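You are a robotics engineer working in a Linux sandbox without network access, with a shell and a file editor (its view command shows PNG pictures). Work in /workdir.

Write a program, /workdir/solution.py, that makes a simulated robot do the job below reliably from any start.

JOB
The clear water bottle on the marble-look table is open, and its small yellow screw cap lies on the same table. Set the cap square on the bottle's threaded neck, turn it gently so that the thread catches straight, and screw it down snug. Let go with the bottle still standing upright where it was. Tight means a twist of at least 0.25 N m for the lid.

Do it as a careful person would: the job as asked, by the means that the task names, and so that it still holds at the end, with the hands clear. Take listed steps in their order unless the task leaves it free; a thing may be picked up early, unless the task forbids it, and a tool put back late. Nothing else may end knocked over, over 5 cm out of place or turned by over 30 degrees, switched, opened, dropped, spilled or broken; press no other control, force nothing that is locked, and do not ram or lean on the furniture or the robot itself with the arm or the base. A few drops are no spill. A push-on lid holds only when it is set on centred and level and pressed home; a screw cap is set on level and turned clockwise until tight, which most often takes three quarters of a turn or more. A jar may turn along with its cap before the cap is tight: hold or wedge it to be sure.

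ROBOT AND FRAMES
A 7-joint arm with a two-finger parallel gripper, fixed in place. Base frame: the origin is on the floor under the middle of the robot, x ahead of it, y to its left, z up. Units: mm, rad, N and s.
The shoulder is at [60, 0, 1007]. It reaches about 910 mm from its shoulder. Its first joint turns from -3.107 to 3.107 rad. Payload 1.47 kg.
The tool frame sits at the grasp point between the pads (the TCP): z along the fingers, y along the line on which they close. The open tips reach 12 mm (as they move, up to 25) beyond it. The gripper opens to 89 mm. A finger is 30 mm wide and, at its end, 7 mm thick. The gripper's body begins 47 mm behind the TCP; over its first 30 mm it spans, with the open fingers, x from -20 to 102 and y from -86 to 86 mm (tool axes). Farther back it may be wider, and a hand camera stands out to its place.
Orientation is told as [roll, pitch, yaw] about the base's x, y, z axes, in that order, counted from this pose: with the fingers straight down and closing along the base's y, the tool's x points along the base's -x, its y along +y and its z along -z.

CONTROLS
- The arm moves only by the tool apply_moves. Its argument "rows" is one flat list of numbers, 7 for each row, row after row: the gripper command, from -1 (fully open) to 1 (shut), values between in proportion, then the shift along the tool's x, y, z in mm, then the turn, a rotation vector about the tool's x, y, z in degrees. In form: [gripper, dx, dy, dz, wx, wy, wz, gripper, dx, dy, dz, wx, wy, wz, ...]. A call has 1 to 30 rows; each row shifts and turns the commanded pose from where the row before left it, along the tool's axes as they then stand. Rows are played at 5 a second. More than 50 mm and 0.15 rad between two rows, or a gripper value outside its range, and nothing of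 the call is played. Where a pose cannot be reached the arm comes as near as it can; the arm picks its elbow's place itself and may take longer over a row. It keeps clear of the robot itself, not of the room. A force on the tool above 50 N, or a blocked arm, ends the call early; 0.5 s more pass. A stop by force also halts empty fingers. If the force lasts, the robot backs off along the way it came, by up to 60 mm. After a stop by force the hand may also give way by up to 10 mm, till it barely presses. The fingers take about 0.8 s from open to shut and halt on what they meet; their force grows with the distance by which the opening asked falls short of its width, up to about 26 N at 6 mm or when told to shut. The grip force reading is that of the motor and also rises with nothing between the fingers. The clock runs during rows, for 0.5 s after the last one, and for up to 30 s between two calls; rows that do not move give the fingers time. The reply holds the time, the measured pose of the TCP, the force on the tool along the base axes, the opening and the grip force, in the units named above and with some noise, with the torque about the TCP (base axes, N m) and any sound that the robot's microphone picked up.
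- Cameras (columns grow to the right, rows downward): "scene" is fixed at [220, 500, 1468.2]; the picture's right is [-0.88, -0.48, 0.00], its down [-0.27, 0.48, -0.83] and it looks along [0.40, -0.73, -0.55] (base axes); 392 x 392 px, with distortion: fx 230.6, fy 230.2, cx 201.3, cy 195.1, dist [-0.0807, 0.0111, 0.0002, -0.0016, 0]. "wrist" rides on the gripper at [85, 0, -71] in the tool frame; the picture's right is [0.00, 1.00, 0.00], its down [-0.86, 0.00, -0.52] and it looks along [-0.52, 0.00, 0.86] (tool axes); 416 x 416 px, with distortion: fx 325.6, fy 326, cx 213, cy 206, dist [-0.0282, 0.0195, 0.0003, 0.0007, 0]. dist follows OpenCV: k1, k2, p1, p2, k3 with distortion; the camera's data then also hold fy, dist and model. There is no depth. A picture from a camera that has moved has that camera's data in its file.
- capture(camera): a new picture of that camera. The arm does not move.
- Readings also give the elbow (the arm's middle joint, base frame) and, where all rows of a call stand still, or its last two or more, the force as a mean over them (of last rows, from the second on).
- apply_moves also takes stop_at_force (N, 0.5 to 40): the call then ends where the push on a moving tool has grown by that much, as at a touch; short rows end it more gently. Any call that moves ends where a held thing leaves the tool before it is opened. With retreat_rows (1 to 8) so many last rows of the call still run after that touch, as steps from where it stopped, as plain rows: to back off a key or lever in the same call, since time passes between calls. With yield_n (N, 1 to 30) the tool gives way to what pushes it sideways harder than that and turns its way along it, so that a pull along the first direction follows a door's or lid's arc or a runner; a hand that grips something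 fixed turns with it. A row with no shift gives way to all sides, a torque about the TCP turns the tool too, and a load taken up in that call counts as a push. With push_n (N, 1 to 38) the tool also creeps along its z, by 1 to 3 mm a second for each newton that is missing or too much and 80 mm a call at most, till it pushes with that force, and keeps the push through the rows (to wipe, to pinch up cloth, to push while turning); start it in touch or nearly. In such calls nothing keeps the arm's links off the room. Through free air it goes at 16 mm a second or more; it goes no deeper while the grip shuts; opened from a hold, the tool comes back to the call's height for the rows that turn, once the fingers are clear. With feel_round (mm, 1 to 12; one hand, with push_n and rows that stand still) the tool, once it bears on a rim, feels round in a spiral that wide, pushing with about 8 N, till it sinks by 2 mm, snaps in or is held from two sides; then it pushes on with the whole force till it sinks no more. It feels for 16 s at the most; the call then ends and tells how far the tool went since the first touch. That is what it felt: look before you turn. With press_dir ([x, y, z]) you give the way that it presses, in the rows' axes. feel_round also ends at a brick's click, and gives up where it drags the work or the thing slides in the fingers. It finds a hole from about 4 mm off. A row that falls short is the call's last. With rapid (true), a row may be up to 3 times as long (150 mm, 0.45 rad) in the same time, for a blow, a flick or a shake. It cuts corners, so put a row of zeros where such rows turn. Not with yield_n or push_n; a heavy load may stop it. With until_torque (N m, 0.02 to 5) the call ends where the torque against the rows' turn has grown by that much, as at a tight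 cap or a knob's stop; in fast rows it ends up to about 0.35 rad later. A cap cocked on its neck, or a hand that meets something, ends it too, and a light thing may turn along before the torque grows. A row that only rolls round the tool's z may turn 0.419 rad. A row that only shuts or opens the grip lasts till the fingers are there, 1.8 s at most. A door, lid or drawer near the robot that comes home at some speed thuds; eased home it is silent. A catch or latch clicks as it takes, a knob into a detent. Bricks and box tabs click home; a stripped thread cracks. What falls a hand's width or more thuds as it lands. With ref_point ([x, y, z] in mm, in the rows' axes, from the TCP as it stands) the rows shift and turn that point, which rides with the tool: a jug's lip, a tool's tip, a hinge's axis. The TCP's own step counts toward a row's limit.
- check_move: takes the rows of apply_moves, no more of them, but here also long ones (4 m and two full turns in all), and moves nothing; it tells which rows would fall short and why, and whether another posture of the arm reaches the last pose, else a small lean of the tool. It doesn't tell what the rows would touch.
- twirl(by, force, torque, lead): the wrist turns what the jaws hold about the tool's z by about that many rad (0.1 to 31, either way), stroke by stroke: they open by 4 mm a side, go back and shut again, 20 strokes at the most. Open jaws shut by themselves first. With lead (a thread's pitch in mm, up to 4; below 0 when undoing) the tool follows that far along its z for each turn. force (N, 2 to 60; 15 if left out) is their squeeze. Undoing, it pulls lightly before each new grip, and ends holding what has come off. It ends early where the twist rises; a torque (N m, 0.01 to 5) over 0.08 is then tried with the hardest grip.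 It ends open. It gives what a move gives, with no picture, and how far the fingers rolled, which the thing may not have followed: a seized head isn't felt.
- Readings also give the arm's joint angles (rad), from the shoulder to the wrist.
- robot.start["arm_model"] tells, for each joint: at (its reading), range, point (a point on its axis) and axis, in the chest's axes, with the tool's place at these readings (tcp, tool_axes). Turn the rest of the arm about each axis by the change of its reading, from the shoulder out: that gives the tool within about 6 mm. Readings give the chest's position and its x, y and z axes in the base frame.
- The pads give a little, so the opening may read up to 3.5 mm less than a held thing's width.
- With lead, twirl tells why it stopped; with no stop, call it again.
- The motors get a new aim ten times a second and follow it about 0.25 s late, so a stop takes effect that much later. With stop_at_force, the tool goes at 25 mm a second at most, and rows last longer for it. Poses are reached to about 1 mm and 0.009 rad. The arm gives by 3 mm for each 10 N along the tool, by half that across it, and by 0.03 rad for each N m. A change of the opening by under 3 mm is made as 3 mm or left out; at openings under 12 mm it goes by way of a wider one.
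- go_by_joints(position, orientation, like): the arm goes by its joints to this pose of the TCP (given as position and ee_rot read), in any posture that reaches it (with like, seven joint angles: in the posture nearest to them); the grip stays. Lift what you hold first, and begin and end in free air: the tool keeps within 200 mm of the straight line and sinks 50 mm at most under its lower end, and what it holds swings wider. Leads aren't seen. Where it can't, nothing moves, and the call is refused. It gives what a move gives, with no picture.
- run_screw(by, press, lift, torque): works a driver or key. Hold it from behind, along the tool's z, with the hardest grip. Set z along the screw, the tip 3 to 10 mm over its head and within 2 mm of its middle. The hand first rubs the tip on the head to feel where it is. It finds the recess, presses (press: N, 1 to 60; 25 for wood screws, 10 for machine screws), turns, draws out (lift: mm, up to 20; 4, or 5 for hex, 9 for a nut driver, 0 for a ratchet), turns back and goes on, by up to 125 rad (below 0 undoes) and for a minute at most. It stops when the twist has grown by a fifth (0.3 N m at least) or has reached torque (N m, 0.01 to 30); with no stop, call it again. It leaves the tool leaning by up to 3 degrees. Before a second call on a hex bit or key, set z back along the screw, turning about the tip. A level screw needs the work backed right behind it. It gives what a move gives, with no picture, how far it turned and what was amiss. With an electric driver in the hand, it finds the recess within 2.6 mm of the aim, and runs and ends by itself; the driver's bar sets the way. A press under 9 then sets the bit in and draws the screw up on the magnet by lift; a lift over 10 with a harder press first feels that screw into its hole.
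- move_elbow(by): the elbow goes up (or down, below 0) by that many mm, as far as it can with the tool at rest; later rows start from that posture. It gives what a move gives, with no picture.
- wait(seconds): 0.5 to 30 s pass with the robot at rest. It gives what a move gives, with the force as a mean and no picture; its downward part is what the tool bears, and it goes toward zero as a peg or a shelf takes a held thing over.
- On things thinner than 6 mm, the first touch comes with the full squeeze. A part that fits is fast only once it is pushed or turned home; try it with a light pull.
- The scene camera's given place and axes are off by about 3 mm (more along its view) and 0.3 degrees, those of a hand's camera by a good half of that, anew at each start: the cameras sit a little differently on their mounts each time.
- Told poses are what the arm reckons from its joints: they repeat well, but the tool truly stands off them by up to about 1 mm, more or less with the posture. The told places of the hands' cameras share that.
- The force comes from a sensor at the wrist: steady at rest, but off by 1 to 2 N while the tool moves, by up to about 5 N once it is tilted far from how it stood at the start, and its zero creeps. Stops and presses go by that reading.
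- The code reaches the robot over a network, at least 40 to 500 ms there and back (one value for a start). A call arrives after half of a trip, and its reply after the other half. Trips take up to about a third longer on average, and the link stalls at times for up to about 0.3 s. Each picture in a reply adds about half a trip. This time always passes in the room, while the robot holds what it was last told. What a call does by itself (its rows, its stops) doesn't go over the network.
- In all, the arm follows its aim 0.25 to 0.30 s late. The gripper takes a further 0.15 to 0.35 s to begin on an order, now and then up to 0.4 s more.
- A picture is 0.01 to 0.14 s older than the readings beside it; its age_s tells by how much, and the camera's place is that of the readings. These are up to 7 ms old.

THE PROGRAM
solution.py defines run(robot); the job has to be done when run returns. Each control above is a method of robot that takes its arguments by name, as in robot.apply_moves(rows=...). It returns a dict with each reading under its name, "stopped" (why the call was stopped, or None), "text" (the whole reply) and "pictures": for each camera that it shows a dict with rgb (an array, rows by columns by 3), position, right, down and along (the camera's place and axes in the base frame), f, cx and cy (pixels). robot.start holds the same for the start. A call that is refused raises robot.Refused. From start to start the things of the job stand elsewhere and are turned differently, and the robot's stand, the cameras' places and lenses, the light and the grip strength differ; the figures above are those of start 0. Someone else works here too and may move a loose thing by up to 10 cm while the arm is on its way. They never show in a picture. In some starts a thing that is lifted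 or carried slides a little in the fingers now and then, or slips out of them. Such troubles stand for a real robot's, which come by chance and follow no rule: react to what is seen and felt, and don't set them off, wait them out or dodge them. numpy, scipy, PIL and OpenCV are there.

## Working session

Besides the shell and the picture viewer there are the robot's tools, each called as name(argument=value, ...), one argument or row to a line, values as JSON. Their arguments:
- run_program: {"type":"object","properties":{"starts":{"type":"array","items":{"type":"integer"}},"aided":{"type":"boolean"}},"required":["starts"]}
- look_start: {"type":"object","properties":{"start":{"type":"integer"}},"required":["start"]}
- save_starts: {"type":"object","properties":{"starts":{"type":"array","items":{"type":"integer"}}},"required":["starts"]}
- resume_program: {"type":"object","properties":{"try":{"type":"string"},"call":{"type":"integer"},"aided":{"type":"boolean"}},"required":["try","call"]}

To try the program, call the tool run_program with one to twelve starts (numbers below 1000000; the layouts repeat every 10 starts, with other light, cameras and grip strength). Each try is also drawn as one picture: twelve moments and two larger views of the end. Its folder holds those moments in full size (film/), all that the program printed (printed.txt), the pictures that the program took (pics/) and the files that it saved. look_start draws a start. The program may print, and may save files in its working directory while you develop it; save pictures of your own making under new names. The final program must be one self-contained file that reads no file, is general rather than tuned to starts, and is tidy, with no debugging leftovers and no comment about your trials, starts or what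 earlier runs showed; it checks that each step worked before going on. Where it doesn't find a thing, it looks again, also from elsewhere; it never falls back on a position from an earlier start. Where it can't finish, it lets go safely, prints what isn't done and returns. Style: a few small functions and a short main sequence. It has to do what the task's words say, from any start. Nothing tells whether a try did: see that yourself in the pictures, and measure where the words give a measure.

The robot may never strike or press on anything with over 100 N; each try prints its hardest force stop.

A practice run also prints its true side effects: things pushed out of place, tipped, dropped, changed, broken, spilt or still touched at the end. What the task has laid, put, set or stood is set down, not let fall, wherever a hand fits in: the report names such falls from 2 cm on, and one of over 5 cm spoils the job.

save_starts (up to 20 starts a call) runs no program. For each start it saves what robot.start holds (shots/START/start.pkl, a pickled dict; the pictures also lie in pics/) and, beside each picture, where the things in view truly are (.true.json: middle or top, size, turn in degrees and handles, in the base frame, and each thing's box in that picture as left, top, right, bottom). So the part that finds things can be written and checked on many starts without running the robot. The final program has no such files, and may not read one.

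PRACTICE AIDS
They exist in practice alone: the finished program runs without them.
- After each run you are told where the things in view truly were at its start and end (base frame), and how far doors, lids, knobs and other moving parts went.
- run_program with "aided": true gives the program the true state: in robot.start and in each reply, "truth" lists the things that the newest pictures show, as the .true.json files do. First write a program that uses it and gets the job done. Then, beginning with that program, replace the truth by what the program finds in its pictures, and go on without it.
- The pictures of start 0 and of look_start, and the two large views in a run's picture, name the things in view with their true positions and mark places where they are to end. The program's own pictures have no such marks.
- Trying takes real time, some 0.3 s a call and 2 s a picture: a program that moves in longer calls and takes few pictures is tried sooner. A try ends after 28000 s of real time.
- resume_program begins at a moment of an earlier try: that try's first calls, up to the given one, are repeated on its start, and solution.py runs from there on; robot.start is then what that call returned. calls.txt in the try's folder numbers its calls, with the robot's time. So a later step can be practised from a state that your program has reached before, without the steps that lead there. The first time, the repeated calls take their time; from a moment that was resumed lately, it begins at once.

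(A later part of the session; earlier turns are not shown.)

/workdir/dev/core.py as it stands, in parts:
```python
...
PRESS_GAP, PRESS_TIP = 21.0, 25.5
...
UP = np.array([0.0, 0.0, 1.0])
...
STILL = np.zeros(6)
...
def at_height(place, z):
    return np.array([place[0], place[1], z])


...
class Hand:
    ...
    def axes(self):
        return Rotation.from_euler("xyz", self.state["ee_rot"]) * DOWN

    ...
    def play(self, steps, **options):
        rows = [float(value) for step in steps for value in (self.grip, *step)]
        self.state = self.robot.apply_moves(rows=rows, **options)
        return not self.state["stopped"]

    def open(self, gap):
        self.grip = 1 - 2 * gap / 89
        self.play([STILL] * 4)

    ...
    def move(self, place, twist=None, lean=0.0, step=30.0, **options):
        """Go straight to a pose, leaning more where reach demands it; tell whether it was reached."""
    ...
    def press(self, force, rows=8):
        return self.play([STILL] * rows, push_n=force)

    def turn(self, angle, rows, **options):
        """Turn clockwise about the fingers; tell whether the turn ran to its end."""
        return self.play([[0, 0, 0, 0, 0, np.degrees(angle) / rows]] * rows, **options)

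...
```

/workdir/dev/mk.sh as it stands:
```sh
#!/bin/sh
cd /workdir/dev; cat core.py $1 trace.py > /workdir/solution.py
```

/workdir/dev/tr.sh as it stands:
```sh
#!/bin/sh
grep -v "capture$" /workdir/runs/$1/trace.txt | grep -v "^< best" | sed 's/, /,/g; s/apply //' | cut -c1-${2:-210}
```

```bash
cd /workdir; dev/tr.sh 022_start0 300; dev/tr.sh 023_start4 300
```

```text
  1 6 {'push_n': 20} t 70.0 [470.6,226.9,1123.8] [0.0,-0.016,0.066] j7 -2.702 F [-2.3,-2.8,19.4] T [-0.09,0.13,-0.05] w 21.8 2.2 
        truth [('water',[469.0,230.0,987.0],-106.0,0),('lid',[469.0,230.0,1093.0],157.0,0)]
  2 6 {'push_n': 20,'yield_n': 1} t 72.3 [470.2,226.0,1123.6] [-0.007,-0.008,0.063] j7 -2.697 F [1.0,0.1,19.7] T [0.01,-0.01,0.01] w 22.2 2.7 
        truth [('water',[469.0,229.0,986.0],-106.0,0),('lid',[469.0,229.0,1093.0],157.0,0)]
  3 30 {'push_n': 20,'until_torque': 0.09} t 82.5 [469.7,226.8,1122.2] [-0.005,0.005,1.182] j7 2.466 F [0.1,-0.4,1.9] T [0.06,-0.04,-0.01] w 23.0 0.1 stopped in row 30: the torque grew by the amount asked; the commanded pose is now the measured one
        truth [('water',[466.0,227.0,987.0],-151.0,0),('lid',[466.0,227.0,1090.0],-140.0,0)]
  4 6 {'push_n': 5} t 84.3 [469.8,226.8,1122.2] [-0.007,0.002,1.181] j7 2.466 F [-0.4,-0.9,5.0] T [0.02,0.02,0.0] w 20.3 0.0 
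        truth [('water',[467.0,226.0,987.0],-151.0,0),('lid',[467.0,226.0,1090.0],-141.0,0)]
  5 8 {'push_n': 38} t 87.2 [469.3,228.2,1122.0] [-0.023,-0.007,1.182] j7 2.471 F [-5.2,-2.3,38.3] T [-0.31,0.3,-0.05] w 14.8 9.6 
        truth [('water',[468.0,227.0,987.0],-151.0,0),('lid',[468.0,227.0,1090.0],-140.0,0)]
  6 8 {'push_n': 38,'yield_n': 1} t 89.4 [466.9,228.1,1121.2] [-0.025,0.002,1.181] j7 2.477 F [-1.5,0.1,38.7] T [0.0,-0.02,-0.03] w 18.7 4.1 
        truth [('water',[467.0,226.0,986.0],-151.0,0),('lid',[467.0,226.0,1090.0],-140.0,0)]
  7 9 {'push_n': 38} t 91.8 [468.2,227.1,1120.9] [-0.021,-0.003,0.89] j7 2.765 F [2.4,0.0,38.0] T [-0.1,-0.12,0.3] w 18.7 4.1 
        truth [('water',[468.0,226.0,986.0],-161.0,0),('lid',[468.0,226.0,1090.0],-157.0,0)]
  8 6 {'push_n': 38} t 93.6 [467.9,226.9,1120.8] [-0.024,-0.007,0.686] j7 2.971 F [-0.1,-2.1,38.9] T [-0.23,-0.04,0.33] w 19.1 4.3 
        truth [('water',[467.0,226.0,986.0],-171.0,0),('lid',[467.0,226.0,1090.0],-168.0,0)]
  9 6 {'push_n': 38} t 95.7 [468.8,227.1,1121.9] [-0.024,-0.004,0.492] j7 3.081 F [-0.5,-0.5,4.1] T [-0.01,-0.01,0.02] w 24.6 0.1 stops so far: 1,the hardest at 52 N stopped in row 6: the force on the tool passed its limit at 52 N (the readings are from after the stop); the commanded pose is now the
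        truth [('water',[466.0,227.0,987.0],178.0,1),('lid',[466.0,229.0,1090.0],-179.0,1)]
  10 8 {'push_n': 1} t 97.8 [469.3,227.2,1122.3] [-0.022,-0.004,0.492] j7 3.081 F [-0.5,-0.4,0.2] T [0.07,-0.06,0.01] w 20.7 0.0 stops so far: 1,the hardest at 52 N
        truth [('water',[467.0,225.0,986.0],178.0,0),('lid',[467.0,225.0,1090.0],-179.0,0)]
  11 3 {'push_n': 1} t 99.0 [469.1,227.3,1122.0] [-0.022,-0.004,0.492] j7 3.058 F [0.0,-0.7,2.4] T [0.06,-0.03,-0.01] w 20.7 0.0 stops so far: 1,the hardest at 52 N
        truth [('water',[467.0,225.0,987.0],178.0,0),('lid',[466.0,226.0,1090.0],-179.0,0)]
  12 3  t 100.2 [468.3,227.2,1151.6] [-0.005,0.0,0.492] j7 3.033 F [-0.3,-0.2,0.0] T [0.03,-0.03,-0.01] w 20.7 0.1 stops so far: 1,the hardest at 52 N
        truth [('water',[467.0,225.0,986.0],178.0,0),('lid',[467.0,225.0,1090.0],-179.0,0)]
  1 6 {'push_n': 20} t 83.4 [481.7,364.5,1122.8] [0.0,-0.009,0.267] j7 -2.552 F [-0.5,-3.3,19.2] T [-0.18,0.07,0.01] w 17.6 1.4 
        truth [('water',[480.0,366.0,987.0],-135.0,0),('lid',[480.0,367.0,1093.0],170.0,0)]
  2 6 {'push_n': 20,'yield_n': 1} t 85.4 [481.9,363.9,1122.7] [-0.005,-0.007,0.272] j7 -2.557 F [-0.5,-1.0,20.4] T [-0.13,0.02,-0.04] w 17.9 1.7 
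        truth [('water',[480.0,366.0,986.0],-135.0,0),('lid',[480.0,366.0,1093.0],170.0,0)]
  3 30 {'push_n': 20,'until_torque': 0.09} t 93.9 [484.0,363.6,1121.0] [-0.019,0.005,1.937] j7 1.936 F [0.0,0.5,1.6] T [-0.01,-0.05,-0.01] w 16.8 0.0 stopped in row 27: the torque grew by the amount asked; the commanded pose is now the measured one
        truth [('water',[482.0,361.0,987.0],-153.0,0),('lid',[482.0,361.0,1090.0],-97.0,0)]
  4 6 {'push_n': 5} t 95.8 [484.4,364.0,1120.5] [-0.021,0.003,1.937] j7 1.936 F [0.4,0.5,4.4] T [-0.01,0.02,0.0] w 21.1 0.1 
  5 8 {'push_n': 38} t 98.7 [483.1,363.8,1120.0] [-0.05,0.0,1.935] j7 1.939 F [-4.3,-3.4,37.9] T [-0.26,0.33,-0.01] w 19.1 9.1 
        truth [('water',[483.0,362.0,987.0],-153.0,0),('lid',[483.0,362.0,1090.0],-97.0,0)]
  6 8 {'push_n': 38,'yield_n': 1} t 101.7 [481.6,362.9,1118.9] [-0.052,0.0,1.937] j7 1.939 F [-2.1,0.1,37.6] T [0.01,-0.18,-0.03] w 22.2 6.1 
        truth [('water',[483.0,362.0,986.0],-153.0,0),('lid',[483.0,362.0,1090.0],-97.0,0)]
  7 9 {'push_n': 38} t 104.2 [482.8,363.4,1119.5] [-0.059,-0.012,1.646] j7 2.229 F [1.9,2.2,37.1] T [-0.09,-0.34,0.24] w 20.3 4.8 
        truth [('water',[484.0,362.0,986.0],-162.0,0),('lid',[484.0,362.0,1090.0],-113.0,0)]
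  8 6 {'push_n': 38} t 106.1 [484.8,362.3,1119.5] [-0.065,-0.019,1.441] j7 2.431 F [3.1,0.2,37.7] T [-0.3,-0.45,0.29] w 20.3 4.9 
        truth [('water',[486.0,361.0,986.0],-171.0,0),('lid',[486.0,361.0,1090.0],-124.0,0)]
  9 6 {'push_n': 38} t 108.1 [485.9,360.6,1119.3] [-0.054,-0.028,1.241] j7 2.623 F [5.3,-0.3,38.2] T [-0.44,-0.42,0.22] w 20.3 3.7 
        truth [('water',[485.0,359.0,987.0],-178.0,0),('lid',[485.0,359.0,1090.0],-131.0,0)]
  10 8 {'push_n': 1} t 109.8 [481.8,360.9,1121.6] [-0.026,0.002,1.238] j7 2.625 F [0.4,0.0,0.8] T [0.04,0.01,0.01] w 21.4 0.1 stopped in row 6: the held thing left the tool; the commanded pose is now the measured one
        truth [('water',[482.0,359.0,987.0],-178.0,2),('lid',[479.0,359.0,1091.0],-131.0,2)]
  11 3 {'push_n': 1} t 111.2 [481.8,360.9,1121.5] [-0.024,0.002,1.238] j7 2.625 F [0.3,0.0,0.8] T [0.04,-0.01,0.0] w 21.4 0.2 
  12 3  t 112.5 [482.6,361.4,1150.0] [0.003,-0.005,1.237] j7 2.616 F [-0.3,0.0,-0.3] T [-0.01,-0.04,0.0] w 21.4 0.1 
        truth [('water',[485.0,358.0,987.0],-178.0,0),('lid',[486.0,358.0,1090.0],-131.0,0)]
```

```bash
cd /workdir; python - <<'E'
import pickle
l=pickle.load(open('runs/021_start0/log.pkl','rb'))
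for t in l[-1][1]['truth']:
    if t['name'] in('lid','water bottle'): print(t)
print(l[-1][1].keys())
E
ls runs/021_start0; cat > dev/x2.py <<'E'

def run(robot):
    hand = Hand(robot)
    hand.grip = 1 - 2*PRESS_GAP/89
    for f in (10, 38, 10, 38):
        hand.press(f, 6)
        hand.turn(0.3, 9, push_n=f)
        hand.turn(0.3, 9, push_n=f)
    hand.turn(1.5, 20, push_n=38)
    for i in range(14):
        hand.turn(0.06, 2, push_n=38)
    hand.press(1)
    hand.press(1, 3)
    hand.move(hand.place + 30*UP)
E
dev/mk.sh x2.py
```

```text
{'name': 'water bottle', 'centre': [472.0, 227.0, 986.0], 'size': [64.0, 64.0, 213.0], 'yaw': -153.0, 'tilt': 0, 'foot_top_z': [880.0, 1093.0]}
{'name': 'lid', 'centre': [472.0, 227.0, 1090.0], 'size': [32.0, 32.0, 13.0], 'yaw': -151.0, 'tilt': 0, 'foot_top_z': [1084.0, 1097.0]}
dict_keys(['stopped', 'text', 'time', 'position', 'ee_rot', 'wrist_force', 'wrist_torque', 'grip_width', 'gripper_force', 'joint angles', 'elbow', "joints allow a turn about the tool's z of", 'chest position', 'chest axes', 'truth', 'pictures'])
calls.txt
film
film.png
log.pkl
pics
printed.txt
solution.py
trace.txt
```

resume_program(
  try="021_start0",
  call=34,
  aided=true,
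)

```text
start 0: the program ran to its end; ended at 118 s after 30 calls; force stops 0; side effects: none; picture: runs/024_start0/film.png
truly, at the start (base frame, mm): water bottle middle [469.0, 229.0, 986.0], turned -107.0 degrees
truly, at the end (base frame, mm): water bottle middle [472.0, 228.0, 986.0], turned -119.0 degrees; lid middle [472.0, 228.0, 1090.0], turned -114.0 degrees; small parcel middle [749.0, 326.0, 927.0], turned -47.0 degrees; white backing paper middle [435.0, 504.0, 884.0], its own corners [[362.0, 509.0, 885.0], [430.0, 433.0, 897.0], [508.0, 499.0, 890.0], [440.0, 577.0, 884.0]], 100% lying open; fragile sticker middle [435.0, 504.0, 884.0], its own corners [[365.0, 509.0, 885.0], [430.0, 436.0, 897.0], [505.0, 500.0, 889.0], [440.0, 575.0, 883.0]], 100% lying open; white backing paper middle [425.0, 521.0, 883.0], its own corners [[353.0, 531.0, 886.0], [415.0, 449.0, 889.0], [498.0, 512.0, 886.0], [435.0, 594.0, 885.0]], 100% lying open; fragile sticker middle [425.0, 521.0, 883.0], its own corners [[355.0, 531.0, 886.0], [416.0, 452.0, 888.0], [495.0, 512.0, 886.0], [434.0, 591.0, 885.0]], 100% lying open; white backing paper middle [433.0, 540.0, 883.0], its own corners [[363.0, 563.0, 885.0], [410.0, 471.0, 884.0], [502.0, 518.0, 886.0], [455.0, 610.0, 888.0]], 100% lying open; fragile sticker middle [433.0, 540.0, 883.0], its own corners [[365.0, 562.0, 885.0], [411.0, 473.0, 884.0], [500.0, 519.0, 886.0], [454.0, 607.0, 888.0]], 100% lying open; white backing paper middle [431.0, 569.0, 884.0], its own corners [[452.0, 638.0, 896.0], [361.0, 589.0, 891.0], [410.0, 499.0, 881.0], [501.0, 548.0, 887.0]], 100% lying open; fragile sticker middle [431.0, 569.0, 884.0], its own corners [[451.0, 635.0, 895.0], [364.0, 589.0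, 890.0], [411.0, 501.0, 881.0], [499.0, 549.0, 887.0]], 100% lying open
```

```bash
cd /workdir; dev/tr.sh 024_start0 200
```

```text
  1 6 {'push_n': 10} t 69.2 [470.0,228.0,1124.5] [0.0,-0.009,0.065] j7 -2.7 F [-1.8,-0.9,9.8] T [0.01,0.01,0.0] w 21.4 0.2 
        truth [('water',[469.0,229.0,987.0],-106.0,0),('lid',[469.0,229.0,1093.0],156.0,0)]
  2 9 {'push_n': 10} t 71.6 [469.9,228.1,1124.4] [0.0,-0.003,-0.232] j7 -2.402 F [-1.6,-1.1,10.2] T [0.04,0.01,0.02] w 21.4 0.8 
        truth [('water',[469.0,229.0,987.0],-107.0,0),('lid',[469.0,230.0,1093.0],139.0,0)]
  3 9 {'push_n': 10} t 74.0 [469.8,227.7,1124.2] [0.002,-0.005,-0.534] j7 -2.101 F [-1.8,-0.2,9.8] T [0.02,0.04,0.02] w 21.4 0.3 
        truth [('water',[469.0,229.0,987.0],-107.0,0),('lid',[470.0,229.0,1093.0],121.0,0)]
  4 6 {'push_n': 38} t 76.5 [470.8,228.0,1124.5] [0.024,-0.014,-0.537] j7 -2.103 F [-4.3,-3.8,38.6] T [-0.01,0.3,-0.01] w 16.8 11.1 
        truth [('water',[471.0,231.0,987.0],-107.0,2),('lid',[473.0,233.0,1093.0],122.0,1)]
  5 9 {'push_n': 38} t 78.9 [471.6,229.1,1124.0] [0.035,-0.007,-0.831] j7 -1.81 F [-3.9,-1.4,37.9] T [0.27,0.08,0.02] w 19.1 4.4 
        truth [('water',[473.0,232.0,987.0],-107.0,3),('lid',[476.0,235.0,1093.0],105.0,2)]
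  6 9 {'push_n': 38} t 81.3 [471.8,228.6,1123.8] [0.04,0.002,-1.131] j7 -1.51 F [-3.2,-2.0,38.4] T [0.16,-0.09,0.02] w 19.5 5.5 
        truth [('water',[474.0,231.0,987.0],-107.0,3),('lid',[478.0,233.0,1093.0],88.0,3)]
  7 6 {'push_n': 10} t 83.1 [470.6,227.7,1124.3] [0.005,0.0,-1.131] j7 -1.506 F [-2.0,-0.5,10.2] T [0.04,0.02,0.0] w 17.2 0.1 
        truth [('water',[472.0,230.0,987.0],-107.0,2),('lid',[475.0,231.0,1093.0],88.0,2)]
  8 9 {'push_n': 10} t 85.5 [470.3,228.0,1124.2] [0.009,0.002,-1.429] j7 -1.208 F [-1.8,-0.6,9.9] T [0.07,0.03,0.01] w 17.2 0.0 
        truth [('water',[472.0,230.0,987.0],-107.0,2),('lid',[476.0,230.0,1093.0],71.0,2)]
  9 9 {'push_n': 10} t 87.9 [470.4,228.3,1124.0] [0.007,0.003,-1.73] j7 -0.908 F [-1.8,-0.3,9.8] T [0.02,0.01,0.02] w 17.2 0.0 
        truth [('water',[473.0,229.0,987.0],-107.0,2),('lid',[477.0,229.0,1093.0],54.0,2)]
  10 6 {'push_n': 38} t 89.7 [471.4,228.0,1123.5] [0.035,0.014,-1.731] j7 -0.906 F [-3.8,-1.3,37.1] T [-0.18,-0.11,-0.01] w 19.1 4.7 
        truth [('water',[474.0,229.0,987.0],-107.0,3),('lid',[479.0,228.0,1093.0],54.0,3)]
  11 9 {'push_n': 38} t 92.1 [470.4,230.1,1123.3] [0.028,0.016,-2.028] j7 -0.6 F [-4.3,-0.4,37.5] T [-0.19,0.14,0.02] w 19.5 5.7 
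        truth [('water',[473.0,229.0,987.0],-107.0,2),('lid',[477.0,228.0,1092.0],37.0,2)]
  12 9 {'push_n': 38} t 94.6 [469.2,230.4,1123.0] [0.009,0.024,-2.33] j7 -0.304 F [-6.0,0.8,38.6] T [-0.07,0.3,0.01] w 19.5 4.6 
        truth [('water',[472.0,229.0,987.0],-108.0,2),('lid',[474.0,228.0,1092.0],20.0,1)]
  13 20 {'push_n': 38} t 99.2 [470.5,232.4,1121.3] [-0.042,0.009,2.452] j7 1.192 F [-3.3,3.7,36.8] T [0.33,-0.02,0.01] w 19.1 3.8 
        truth [('water',[470.0,229.0,987.0],-108.0,0),('lid',[470.0,229.0,1091.0],-66.0,0)]
  14 2 {'push_n': 38} t 100.2 [470.6,232.4,1121.2] [-0.045,0.012,2.398] j7 1.248 F [-3.7,3.5,37.9] T [0.32,0.0,0.01] w 19.1 4.3 
        truth [('water',[470.0,229.0,987.0],-108.0,0),('lid',[470.0,229.0,1091.0],-69.0,0)]
  15 2 {'push_n': 38} t 101.2 [470.4,232.7,1121.1] [-0.045,0.011,2.333] j7 1.314 F [-4.2,3.0,38.2] T [0.3,-0.07,0.02] w 19.1 4.6 
        truth [('water',[469.0,230.0,987.0],-108.0,0),('lid',[470.0,229.0,1090.0],-73.0,0)]
  16 2 {'push_n': 38} t 102.2 [470.9,232.5,1121.1] [-0.042,0.009,2.28] j7 1.37 F [-3.2,3.7,38.1] T [0.28,-0.07,0.01] w 19.1 4.7 
        truth [('water',[470.0,229.0,987.0],-108.0,0),('lid',[470.0,229.0,1090.0],-76.0,0)]
  17 2 {'push_n': 38} t 103.2 [471.3,232.1,1121.2] [-0.042,0.003,2.213] j7 1.433 F [-2.2,3.7,38.2] T [0.24,-0.04,0.0] w 19.1 5.0 
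        truth [('water',[470.0,229.0,987.0],-108.0,0),('lid',[470.0,229.0,1090.0],-80.0,0)]
  18 2 {'push_n': 38} t 104.2 [470.8,232.2,1121.0] [-0.045,0.002,2.154] j7 1.492 F [-1.8,4.0,37.3] T [0.26,-0.24,0.03] w 19.1 4.0 
        truth [('water',[469.0,230.0,987.0],-108.0,0),('lid',[469.0,230.0,1090.0],-83.0,0)]
  19 2 {'push_n': 38} t 105.2 [471.2,231.7,1121.0] [-0.046,0.0,2.098] j7 1.548 F [-1.7,4.3,37.7] T [0.21,-0.19,0.02] w 19.1 3.9 
        truth [('water',[469.0,229.0,987.0],-108.0,0),('lid',[470.0,229.0,1090.0],-87.0,0)]
  20 2 {'push_n': 38} t 106.2 [471.3,232.0,1120.9] [-0.047,-0.002,2.032] j7 1.616 F [-3.1,2.4,38.6] T [0.18,-0.12,-0.02] w 19.1 4.3 
        truth [('water',[469.0,230.0,987.0],-108.0,0),('lid',[470.0,229.0,1090.0],-90.0,0)]
  21 2 {'push_n': 38} t 107.3 [471.3,232.0,1120.8] [-0.045,0.0,1.976] j7 1.674 F [-1.5,3.4,37.2] T [0.18,-0.22,0.13] w 19.1 4.3 
        truth [('water',[469.0,230.0,987.0],-108.0,0),('lid',[469.0,230.0,1090.0],-94.0,0)]
  22 2 {'push_n': 38} t 108.3 [471.3,231.9,1120.8] [-0.045,0.002,1.915] j7 1.737 F [-0.8,3.5,37.8] T [0.19,-0.23,0.17] w 19.1 4.3 
        truth [('water',[469.0,230.0,987.0],-108.0,0),('lid',[469.0,230.0,1090.0],-97.0,0)]
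  23 2 {'push_n': 38} t 109.3 [471.9,232.0,1120.7] [-0.049,-0.002,1.855] j7 1.798 F [-0.3,3.9,37.3] T [0.15,-0.24,0.19] w 19.1 4.3 
        truth [('water',[470.0,230.0,987.0],-110.0,0),('lid',[470.0,230.0,1090.0],-100.0,0)]
  24 2 {'push_n': 38} t 110.3 [472.8,231.5,1120.6] [-0.049,-0.005,1.796] j7 1.854 F [2.3,3.9,36.7] T [0.11,-0.36,0.19] w 18.7 4.0 
        truth [('water',[471.0,230.0,987.0],-112.0,0),('lid',[471.0,230.0,1090.0],-104.0,0)]
  25 2 {'push_n': 38} t 111.3 [473.2,231.0,1120.8] [-0.054,-0.011,1.738] j7 1.909 F [2.0,3.2,37.8] T [0.01,-0.37,0.21] w 19.1 4.4 
        truth [('water',[471.0,229.0,987.0],-115.0,0),('lid',[471.0,229.0,1090.0],-107.0,0)]
  26 2 {'push_n': 38} t 112.3 [473.5,230.3,1120.6] [-0.055,-0.01,1.679] j7 1.969 F [2.3,2.1,37.8] T [0.01,-0.4,0.26] w 19.1 4.5 
        truth [('water',[472.0,229.0,986.0],-116.0,0),('lid',[472.0,229.0,1090.0],-110.0,0)]
  27 2 {'push_n': 38} t 113.3 [473.5,229.5,1120.6] [-0.054,-0.007,1.614] j7 2.035 F [2.5,0.5,38.1] T [-0.04,-0.39,0.28] w 19.1 4.4 
        truth [('water',[472.0,228.0,986.0],-118.0,0),('lid',[472.0,228.0,1090.0],-114.0,0)]
  28 8 {'push_n': 1} t 115.1 [471.0,227.9,1122.4] [-0.006,0.0,1.608] j7 2.04 F [-0.3,-0.5,0.8] T [0.03,0.01,0.0] w 20.7 0.0 stopped in row 6: the held thing left the tool; the commanded pose is now th
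        truth [('water',[472.0,228.0,987.0],-119.0,0),('lid',[472.0,229.0,1090.0],-114.0,0)]
  29 3 {'push_n': 1} t 116.3 [471.0,227.9,1122.1] [-0.006,0.0,1.606] j7 2.04 F [0.1,-0.1,1.3] T [0.07,-0.03,-0.01] w 20.7 0.0 
        truth [('water',[472.0,228.0,987.0],-119.0,0),('lid',[472.0,228.0,1090.0],-114.0,0)]
  30 3  t 117.5 [470.6,227.6,1151.4] [0.0,0.004,1.606] j7 2.046 F [-0.4,-0.4,0.0] T [0.05,-0.04,-0.01] w 20.7 0.2 
        truth [('water',[472.0,228.0,986.0],-119.0,0),('lid',[472.0,228.0,1090.0],-114.0,0)]
```

```bash
cd /workdir; cat > dev/x2.py <<'E'

def settle(self, force):
    tilt = np.cross(self.axes.apply(UP), -UP)
    drift = 0.35 * at_height(self.state["wrist_force"], 0)
    inv = self.axes.inv()
    return self.play([[*inv.apply(drift), *np.degrees(inv.apply(tilt))]] + [STILL] * 3, push_n=force)

def run(robot):
    hand = Hand(robot)
    hand.grip = 1 - 2*PRESS_GAP/89
    hand.press(20, 5)
    settle(hand, 38)
    settle(hand, 38)
    for i in range(3):
        settle(hand, 38)
        hand.turn(0.3, 9, push_n=38)
    hand.press(15, 4)
    settle(hand, 5)
    settle(hand, 1)
    hand.press(1, 3)
    hand.move(hand.place + 30*UP)
E
dev/mk.sh x2.py
```

```text
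(no output)
```

resume_program(
  try="021_start9",
  call=47,
  aided=true,
)

```text
start 9: the program ran to its end; ended at 126 s after 14 calls; force stops 0; side effects: none; picture: runs/025_start9/film.png
truly, at the start (base frame, mm): water bottle middle [337.0, 221.0, 986.0], turned 118.0 degrees
truly, at the end (base frame, mm): water bottle middle [339.0, 223.0, 986.0], turned 76.0 degrees; lid middle [339.0, 223.0, 1090.0], turned -138.0 degrees; white backing paper middle [436.0, 504.0, 884.0], its own corners [[362.0, 509.0, 885.0], [430.0, 432.0, 897.0], [508.0, 499.0, 890.0], [440.0, 577.0, 884.0]], 100% lying open; fragile sticker middle [436.0, 504.0, 884.0], its own corners [[365.0, 509.0, 885.0], [431.0, 436.0, 897.0], [506.0, 499.0, 889.0], [440.0, 574.0, 883.0]], 100% lying open; white backing paper middle [425.0, 521.0, 883.0], its own corners [[353.0, 531.0, 886.0], [415.0, 449.0, 889.0], [498.0, 511.0, 886.0], [435.0, 594.0, 885.0]], 100% lying open; fragile sticker middle [425.0, 521.0, 883.0], its own corners [[355.0, 531.0, 886.0], [416.0, 452.0, 888.0], [495.0, 512.0, 886.0], [435.0, 591.0, 885.0]], 100% lying open; white backing paper middle [433.0, 540.0, 883.0], its own corners [[363.0, 563.0, 885.0], [410.0, 470.0, 884.0], [503.0, 518.0, 886.0], [455.0, 610.0, 888.0]], 100% lying open; fragile sticker middle [433.0, 540.0, 883.0], its own corners [[366.0, 562.0, 885.0], [411.0, 473.0, 884.0], [500.0, 519.0, 886.0], [454.0, 607.0, 888.0]], 100% lying open; white backing paper middle [431.0, 569.0, 884.0], its own corners [[452.0, 638.0, 896.0], [362.0, 589.0, 891.0], [410.0, 499.0, 881.0], [502.0, 548.0, 887.0]], 100% lying open; fragile sticker middle [431.0, 569.0, 884.0], its own corners [[452.0, 635.0, 895.0], [364.0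, 588.0, 890.0], [411.0, 501.0, 881.0], [499.0, 548.0, 887.0]], 100% lying open
```

resume_program(
  try="021_start4",
  call=52,
  aided=true,
)

```text
start 4: the program ran to its end; ended at 144 s after 14 calls; force stops 0; side effects: none; picture: runs/026_start4/film.png
truly, at the start (base frame, mm): water bottle middle [481.0, 366.0, 986.0], turned -135.0 degrees
truly, at the end (base frame, mm): water bottle middle [479.0, 363.0, 986.0], turned 127.0 degrees; lid middle [479.0, 363.0, 1090.0], turned 171.0 degrees; white backing paper middle [471.0, 610.0, 884.0], its own corners [[397.0, 615.0, 885.0], [466.0, 539.0, 897.0], [544.0, 605.0, 890.0], [475.0, 683.0, 884.0]], 100% lying open; fragile sticker middle [471.0, 610.0, 884.0], its own corners [[400.0, 615.0, 885.0], [466.0, 542.0, 897.0], [541.0, 606.0, 889.0], [475.0, 681.0, 883.0]], 100% lying open; small parcel middle [785.0, 432.0, 927.0], turned -47.0 degrees
```

resume_program(
  try="021_start6",
  call=60,
  aided=true,
)

```text
start 6: the program ran to its end; ended at 160 s after 14 calls; force stops 0; side effects: none; picture: runs/027_start6/film.png
truly, at the start (base frame, mm): water bottle middle [339.0, 410.0, 986.0], turned 165.0 degrees
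truly, at the end (base frame, mm): water bottle middle [339.0, 409.0, 986.0], turned 126.0 degrees; lid middle [339.0, 409.0, 1090.0], turned -114.0 degrees; white backing paper middle [435.0, 575.0, 884.0], its own corners [[362.0, 580.0, 885.0], [430.0, 503.0, 897.0], [508.0, 570.0, 890.0], [440.0, 648.0, 884.0]], 100% lying open; fragile sticker middle [435.0, 575.0, 884.0], its own corners [[365.0, 579.0, 885.0], [430.0, 507.0, 897.0], [505.0, 570.0, 889.0], [440.0, 645.0, 883.0]], 100% lying open; white backing paper middle [425.0, 592.0, 883.0], its own corners [[352.0, 602.0, 886.0], [415.0, 520.0, 889.0], [498.0, 582.0, 886.0], [435.0, 665.0, 885.0]], 100% lying open; fragile sticker middle [425.0, 592.0, 883.0], its own corners [[355.0, 602.0, 886.0], [416.0, 523.0, 888.0], [495.0, 583.0, 886.0], [434.0, 662.0, 885.0]], 100% lying open; white backing paper middle [433.0, 611.0, 883.0], its own corners [[363.0, 633.0, 885.0], [410.0, 541.0, 884.0], [502.0, 589.0, 886.0], [455.0, 681.0, 888.0]], 100% lying open; fragile sticker middle [433.0, 611.0, 883.0], its own corners [[365.0, 633.0, 885.0], [411.0, 544.0, 884.0], [500.0, 590.0, 886.0], [454.0, 678.0, 888.0]], 100% lying open; white backing paper middle [427.0, 625.0, 883.0], its own corners [[355.0, 639.0, 886.0], [412.0, 553.0, 883.0], [499.0, 610.0, 886.0], [442.0, 696.0, 891.0]], 100% lying open; fragile sticker middle [427.0, 625.0, 883.0], its own corners [[358.0, 639.0, 886.0], [413.0, 555.0, 882.0], [496.0, 610.0, 885.0], [441.0, 693.0, 890.0]], 100% lying open; white backing paper middle [431.0, 640.0, 884.0], its own corners [[452.0, 709.0, 896.0], [361.0, 660.0, 891.0], [410.0, 569.0, 881.0], [501.0, 619.0, 887.0]], 100% lying open; fragile sticker middle [431.0, 640.0, 884.0], its own corners [[451.0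, 706.0, 895.0], [364.0, 659.0, 890.0], [411.0, 572.0, 881.0], [499.0, 619.0, 887.0]], 100% lying open
```

```bash
cd /workdir; for t in 025_start9 026_start4 027_start6; do echo == $t; dev/tr.sh $t 200; done
```

```text
== 025_start9
  1 5 {'push_n': 20} t 103.4 [338.2,222.6,1121.9] [0.007,0.012,-2.213] j7 -0.318 F [-1.9,-1.6,19.5] T [-0.09,0.11,0.0] w 22.0 1.2 
        truth [('water',[339.0,224.0,987.0],106.0,0),('lid',[339.0,224.0,1090.0],-88.0,0)]
  2 4 {'push_n': 38} t 105.7 [337.9,223.1,1121.1] [-0.002,0.016,-2.217] j7 -0.318 F [-5.0,-0.4,37.9] T [-0.17,0.44,-0.06] w 19.7 4.7 
        truth [('water',[339.0,223.0,987.0],106.0,0),('lid',[340.0,223.0,1090.0],-88.0,0)]
  3 4 {'push_n': 38} t 107.2 [336.9,223.3,1121.0] [0.0,0.006,-2.215] j7 -0.314 F [-2.9,0.5,37.8] T [-0.06,0.18,-0.04] w 19.1 4.4 
        truth [('water',[339.0,223.0,986.0],106.0,0),('lid',[339.0,223.0,1090.0],-88.0,0)]
  4 4 {'push_n': 38} t 108.6 [336.7,223.5,1121.0] [0.002,0.004,-2.215] j7 -0.312 F [-0.8,0.8,39.1] T [-0.02,0.03,-0.01] w 19.1 4.5 
  5 9 {'push_n': 38} t 111.1 [336.5,223.9,1121.1] [0.003,0.002,-2.505] j7 -0.035 F [-0.1,0.4,37.8] T [-0.02,0.02,0.32] w 19.1 4.4 
        truth [('water',[339.0,223.0,986.0],106.0,0),('lid',[339.0,223.0,1090.0],-104.0,0)]
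  6 4 {'push_n': 38} t 112.5 [336.5,223.9,1121.1] [0.005,0.002,-2.505] j7 -0.035 F [-0.2,0.3,37.8] T [-0.02,-0.03,0.29] w 19.1 4.7 
  7 9 {'push_n': 38} t 115.0 [336.9,223.6,1120.9] [0.005,0.003,-2.806] j7 0.25 F [1.6,1.0,37.8] T [0.01,-0.04,0.25] w 19.1 4.5 
        truth [('water',[339.0,222.0,986.0],92.0,0),('lid',[339.0,222.0,1090.0],-121.0,0)]
  8 4 {'push_n': 38} t 116.4 [337.0,223.5,1120.9] [0.001,0.002,-2.808] j7 0.25 F [-0.5,-1.1,38.2] T [-0.11,0.0,0.25] w 19.1 4.8 
  9 9 {'push_n': 38} t 118.8 [337.5,224.4,1120.7] [-0.007,0.002,-3.103] j7 0.524 F [-0.3,0.4,37.8] T [0.01,-0.02,0.33] w 19.7 4.7 
        truth [('water',[339.0,223.0,986.0],77.0,0),('lid',[339.0,223.0,1090.0],-138.0,0)]
  10 4 {'push_n': 15} t 120.3 [336.7,223.8,1121.5] [0.0,-0.011,-3.114] j7 0.534 F [2.3,1.6,15.5] T [0.07,-0.16,0.04] w 18.0 1.3 
        truth [('water',[339.0,222.0,987.0],76.0,0),('lid',[338.0,222.0,1090.0],-138.0,0)]
  11 4 {'push_n': 5} t 121.7 [336.9,223.0,1121.8] [0.009,-0.012,-3.114] j7 0.538 F [1.1,0.8,5.5] T [0.04,-0.08,0.0] w 17.1 0.0 
  12 4 {'push_n': 1} t 123.1 [336.5,223.2,1122.0] [0.005,-0.009,-3.115] j7 0.538 F [-0.1,0.1,-0.1] T [0.01,-0.01,0.0] w 21.2 0.0 stopped in row 4: the held thing left the tool; the commanded pose is n
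        truth [('water',[339.0,222.0,987.0],76.0,0),('lid',[339.0,222.0,1090.0],-138.0,0)]
  13 3 {'push_n': 1} t 124.3 [336.7,223.2,1121.8] [0.005,-0.007,-3.115] j7 0.538 F [0.0,0.6,1.9] T [0.01,-0.03,-0.01] w 21.2 0.2 
        truth [('water',[339.0,223.0,986.0],76.0,0),('lid',[339.0,223.0,1090.0],-138.0,0)]
  14 3  t 125.5 [336.5,223.1,1150.7] [0.005,-0.002,-3.115] j7 0.545 F [0.0,0.2,-0.3] T [-0.03,0.01,0.0] w 21.2 0.1 
== 026_start4
  1 5 {'push_n': 20} t 119.3 [480.7,365.7,1120.6] [0.007,0.012,-2.182] j7 -0.168 F [-1.2,0.2,19.2] T [-0.05,0.09,0.0] w 21.8 1.3 
        truth [('water',[482.0,364.0,986.0],164.0,0),('lid',[482.0,364.0,1090.0],-140.0,0)]
  2 4 {'push_n': 38} t 121.6 [480.2,366.6,1120.5] [0.004,0.014,-2.182] j7 -0.166 F [-1.9,-1.1,37.6] T [-0.16,0.17,0.04] w 15.6 11.5 
  3 4 {'push_n': 38} t 123.7 [480.3,366.4,1119.2] [0.002,0.005,-2.182] j7 -0.166 F [-0.7,0.9,36.8] T [-0.04,0.05,-0.01] w 25.0 6.4 
  4 4 {'push_n': 38} t 125.2 [480.5,366.3,1119.9] [-0.002,0.007,-2.182] j7 -0.168 F [1.2,1.6,37.9] T [-0.03,-0.03,0.02] w 19.5 4.1 
  5 9 {'push_n': 38} t 127.8 [480.5,365.9,1119.8] [0.0,0.001,-2.475] j7 0.119 F [0.5,-0.5,37.6] T [-0.09,0.05,0.32] w 19.5 4.5 
        truth [('water',[481.0,363.0,986.0],158.0,0),('lid',[481.0,363.0,1090.0],-156.0,0)]
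  6 4 {'push_n': 38} t 129.3 [480.5,365.8,1119.8] [0.0,0.001,-2.475] j7 0.119 F [0.6,-0.4,37.9] T [-0.09,0.04,0.29] w 19.5 4.6 
  7 9 {'push_n': 38} t 132.0 [479.9,366.4,1119.4] [-0.004,-0.003,-2.77] j7 0.407 F [-1.4,-1.6,37.7] T [-0.08,0.08,0.28] w 19.9 4.9 
        truth [('water',[480.0,364.0,986.0],143.0,0),('lid',[480.0,364.0,1090.0],-172.0,0)]
  8 4 {'push_n': 38} t 133.6 [479.8,366.4,1119.4] [-0.004,0.0,-2.771] j7 0.408 F [-0.7,0.4,38.6] T [-0.03,0.09,0.26] w 19.9 5.4 
  9 9 {'push_n': 38} t 136.1 [479.6,365.6,1119.3] [-0.003,0.0,-3.066] j7 0.695 F [-1.5,-1.4,38.7] T [-0.08,0.06,0.29] w 20.3 5.7 
        truth [('water',[479.0,363.0,986.0],128.0,0),('lid',[479.0,363.0,1090.0],172.0,0)]
  10 4 {'push_n': 15} t 137.7 [480.2,366.0,1120.0] [0.009,-0.016,-3.07] j7 0.7 F [-0.1,0.5,15.3] T [0.06,-0.08,0.15] w 18.3 1.1 
        truth [('water',[479.0,363.0,986.0],127.0,0),('lid',[479.0,363.0,1090.0],172.0,0)]
  11 4 {'push_n': 5} t 139.2 [480.1,366.0,1120.4] [0.012,-0.01,-3.077] j7 0.71 F [-0.1,0.5,5.0] T [0.04,-0.05,0.03] w 17.6 0.0 
        truth [('water',[479.0,363.0,986.0],127.0,0),('lid',[479.0,363.0,1090.0],171.0,0)]
  12 4 {'push_n': 1} t 140.9 [479.6,366.0,1120.7] [0.002,-0.003,-3.077] j7 0.705 F [-0.2,0.0,0.4] T [-0.01,-0.01,0.01] w 20.3 0.0 stopped in row 4: the held thing left the tool; the commanded pose is 
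  13 3 {'push_n': 1} t 142.2 [479.6,366.0,1120.6] [0.002,-0.002,-3.077] j7 0.705 F [0.1,0.2,1.8] T [-0.02,-0.03,0.01] w 20.3 0.1 
  14 3  t 143.6 [479.4,366.0,1149.6] [0.002,-0.003,-3.077] j7 0.709 F [-0.1,0.0,-0.3] T [0.0,-0.03,-0.01] w 20.3 0.1 
== 027_start6
  1 5 {'push_n': 20} t 135.2 [339.4,410.7,1121.3] [0.003,0.011,-1.915] j7 -0.222 F [-1.1,-2.3,19.2] T [-0.11,0.07,0.01] w 22.0 0.6 
        truth [('water',[340.0,410.0,987.0],164.0,0),('lid',[340.0,410.0,1090.0],-63.0,0)]
  2 4 {'push_n': 38} t 137.7 [337.8,411.1,1121.2] [0.005,0.016,-1.913] j7 -0.222 F [-3.0,-2.3,37.2] T [-0.19,0.22,0.03] w 18.8 4.0 
        truth [('water',[340.0,410.0,986.0],164.0,0),('lid',[340.0,410.0,1090.0],-64.0,0)]
  3 4 {'push_n': 38} t 139.4 [338.1,411.2,1121.2] [-0.002,0.007,-1.913] j7 -0.223 F [-0.4,0.7,37.4] T [-0.05,0.12,-0.01] w 18.8 4.4 
  4 4 {'push_n': 38} t 141.1 [337.9,411.4,1121.1] [0.001,0.004,-1.916] j7 -0.215 F [-0.8,0.0,39.0] T [-0.03,0.08,-0.01] w 18.8 4.4 
  5 9 {'push_n': 38} t 143.8 [338.5,411.9,1120.8] [0.004,-0.002,-2.202] j7 0.075 F [-0.4,-0.6,38.7] T [0.01,0.03,0.32] w 18.8 4.1 
        truth [('water',[340.0,410.0,986.0],158.0,0),('lid',[340.0,410.0,1090.0],-80.0,0)]
  6 4 {'push_n': 38} t 145.4 [338.3,411.8,1120.8] [0.004,0.003,-2.211] j7 0.082 F [-0.3,0.0,37.6] T [-0.02,0.02,0.27] w 18.8 4.1 
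  7 9 {'push_n': 38} t 148.0 [337.9,410.6,1120.6] [0.0,0.005,-2.508] j7 0.374 F [0.6,0.1,38.6] T [-0.05,0.08,0.31] w 18.8 4.7 
        truth [('water',[339.0,408.0,986.0],143.0,0),('lid',[339.0,408.0,1090.0],-97.0,0)]
  8 4 {'push_n': 38} t 149.7 [338.1,410.8,1120.6] [0.0,-0.003,-2.51] j7 0.379 F [-1.9,-2.5,37.6] T [-0.05,0.02,0.2] w 18.8 4.5 
        truth [('water',[339.0,408.0,986.0],142.0,0),('lid',[339.0,408.0,1090.0],-97.0,0)]
  9 9 {'push_n': 38} t 152.3 [338.5,412.2,1120.7] [0.002,0.0,-2.808] j7 0.677 F [0.0,0.0,36.8] T [0.06,0.02,0.31] w 18.8 4.4 
        truth [('water',[339.0,409.0,986.0],127.0,0),('lid',[339.0,409.0,1090.0],-113.0,0)]
  10 4 {'push_n': 15} t 154.0 [338.7,411.5,1121.0] [0.009,-0.016,-2.817] j7 0.688 F [1.3,2.4,15.6] T [0.19,-0.08,0.06] w 17.6 1.1 
        truth [('water',[339.0,409.0,987.0],126.0,0),('lid',[339.0,409.0,1090.0],-114.0,0)]
  11 4 {'push_n': 5} t 155.7 [338.9,411.0,1121.3] [0.003,-0.009,-2.817] j7 0.684 F [0.7,0.7,5.8] T [0.09,-0.05,0.01] w 16.8 0.1 
  12 4 {'push_n': 1} t 157.2 [338.9,410.5,1121.8] [0.003,-0.005,-2.815] j7 0.681 F [0.2,-0.5,0.6] T [0.01,0.0,0.0] w 20.9 0.1 stopped in row 4: the held thing left the tool; the commanded pose is now 
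  13 3 {'push_n': 1} t 158.8 [338.9,410.7,1121.7] [0.003,-0.005,-2.815] j7 0.682 F [0.2,-0.1,1.9] T [0.01,-0.01,0.0] w 20.9 0.0 
        truth [('water',[339.0,409.0,986.0],126.0,0),('lid',[339.0,409.0,1090.0],-114.0,0)]
  14 3  t 160.2 [338.8,410.5,1150.6] [0.002,-0.003,-2.817] j7 0.691 F [0.2,-0.1,-0.1] T [0.02,0.02,0.0] w 20.9 0.2 
```

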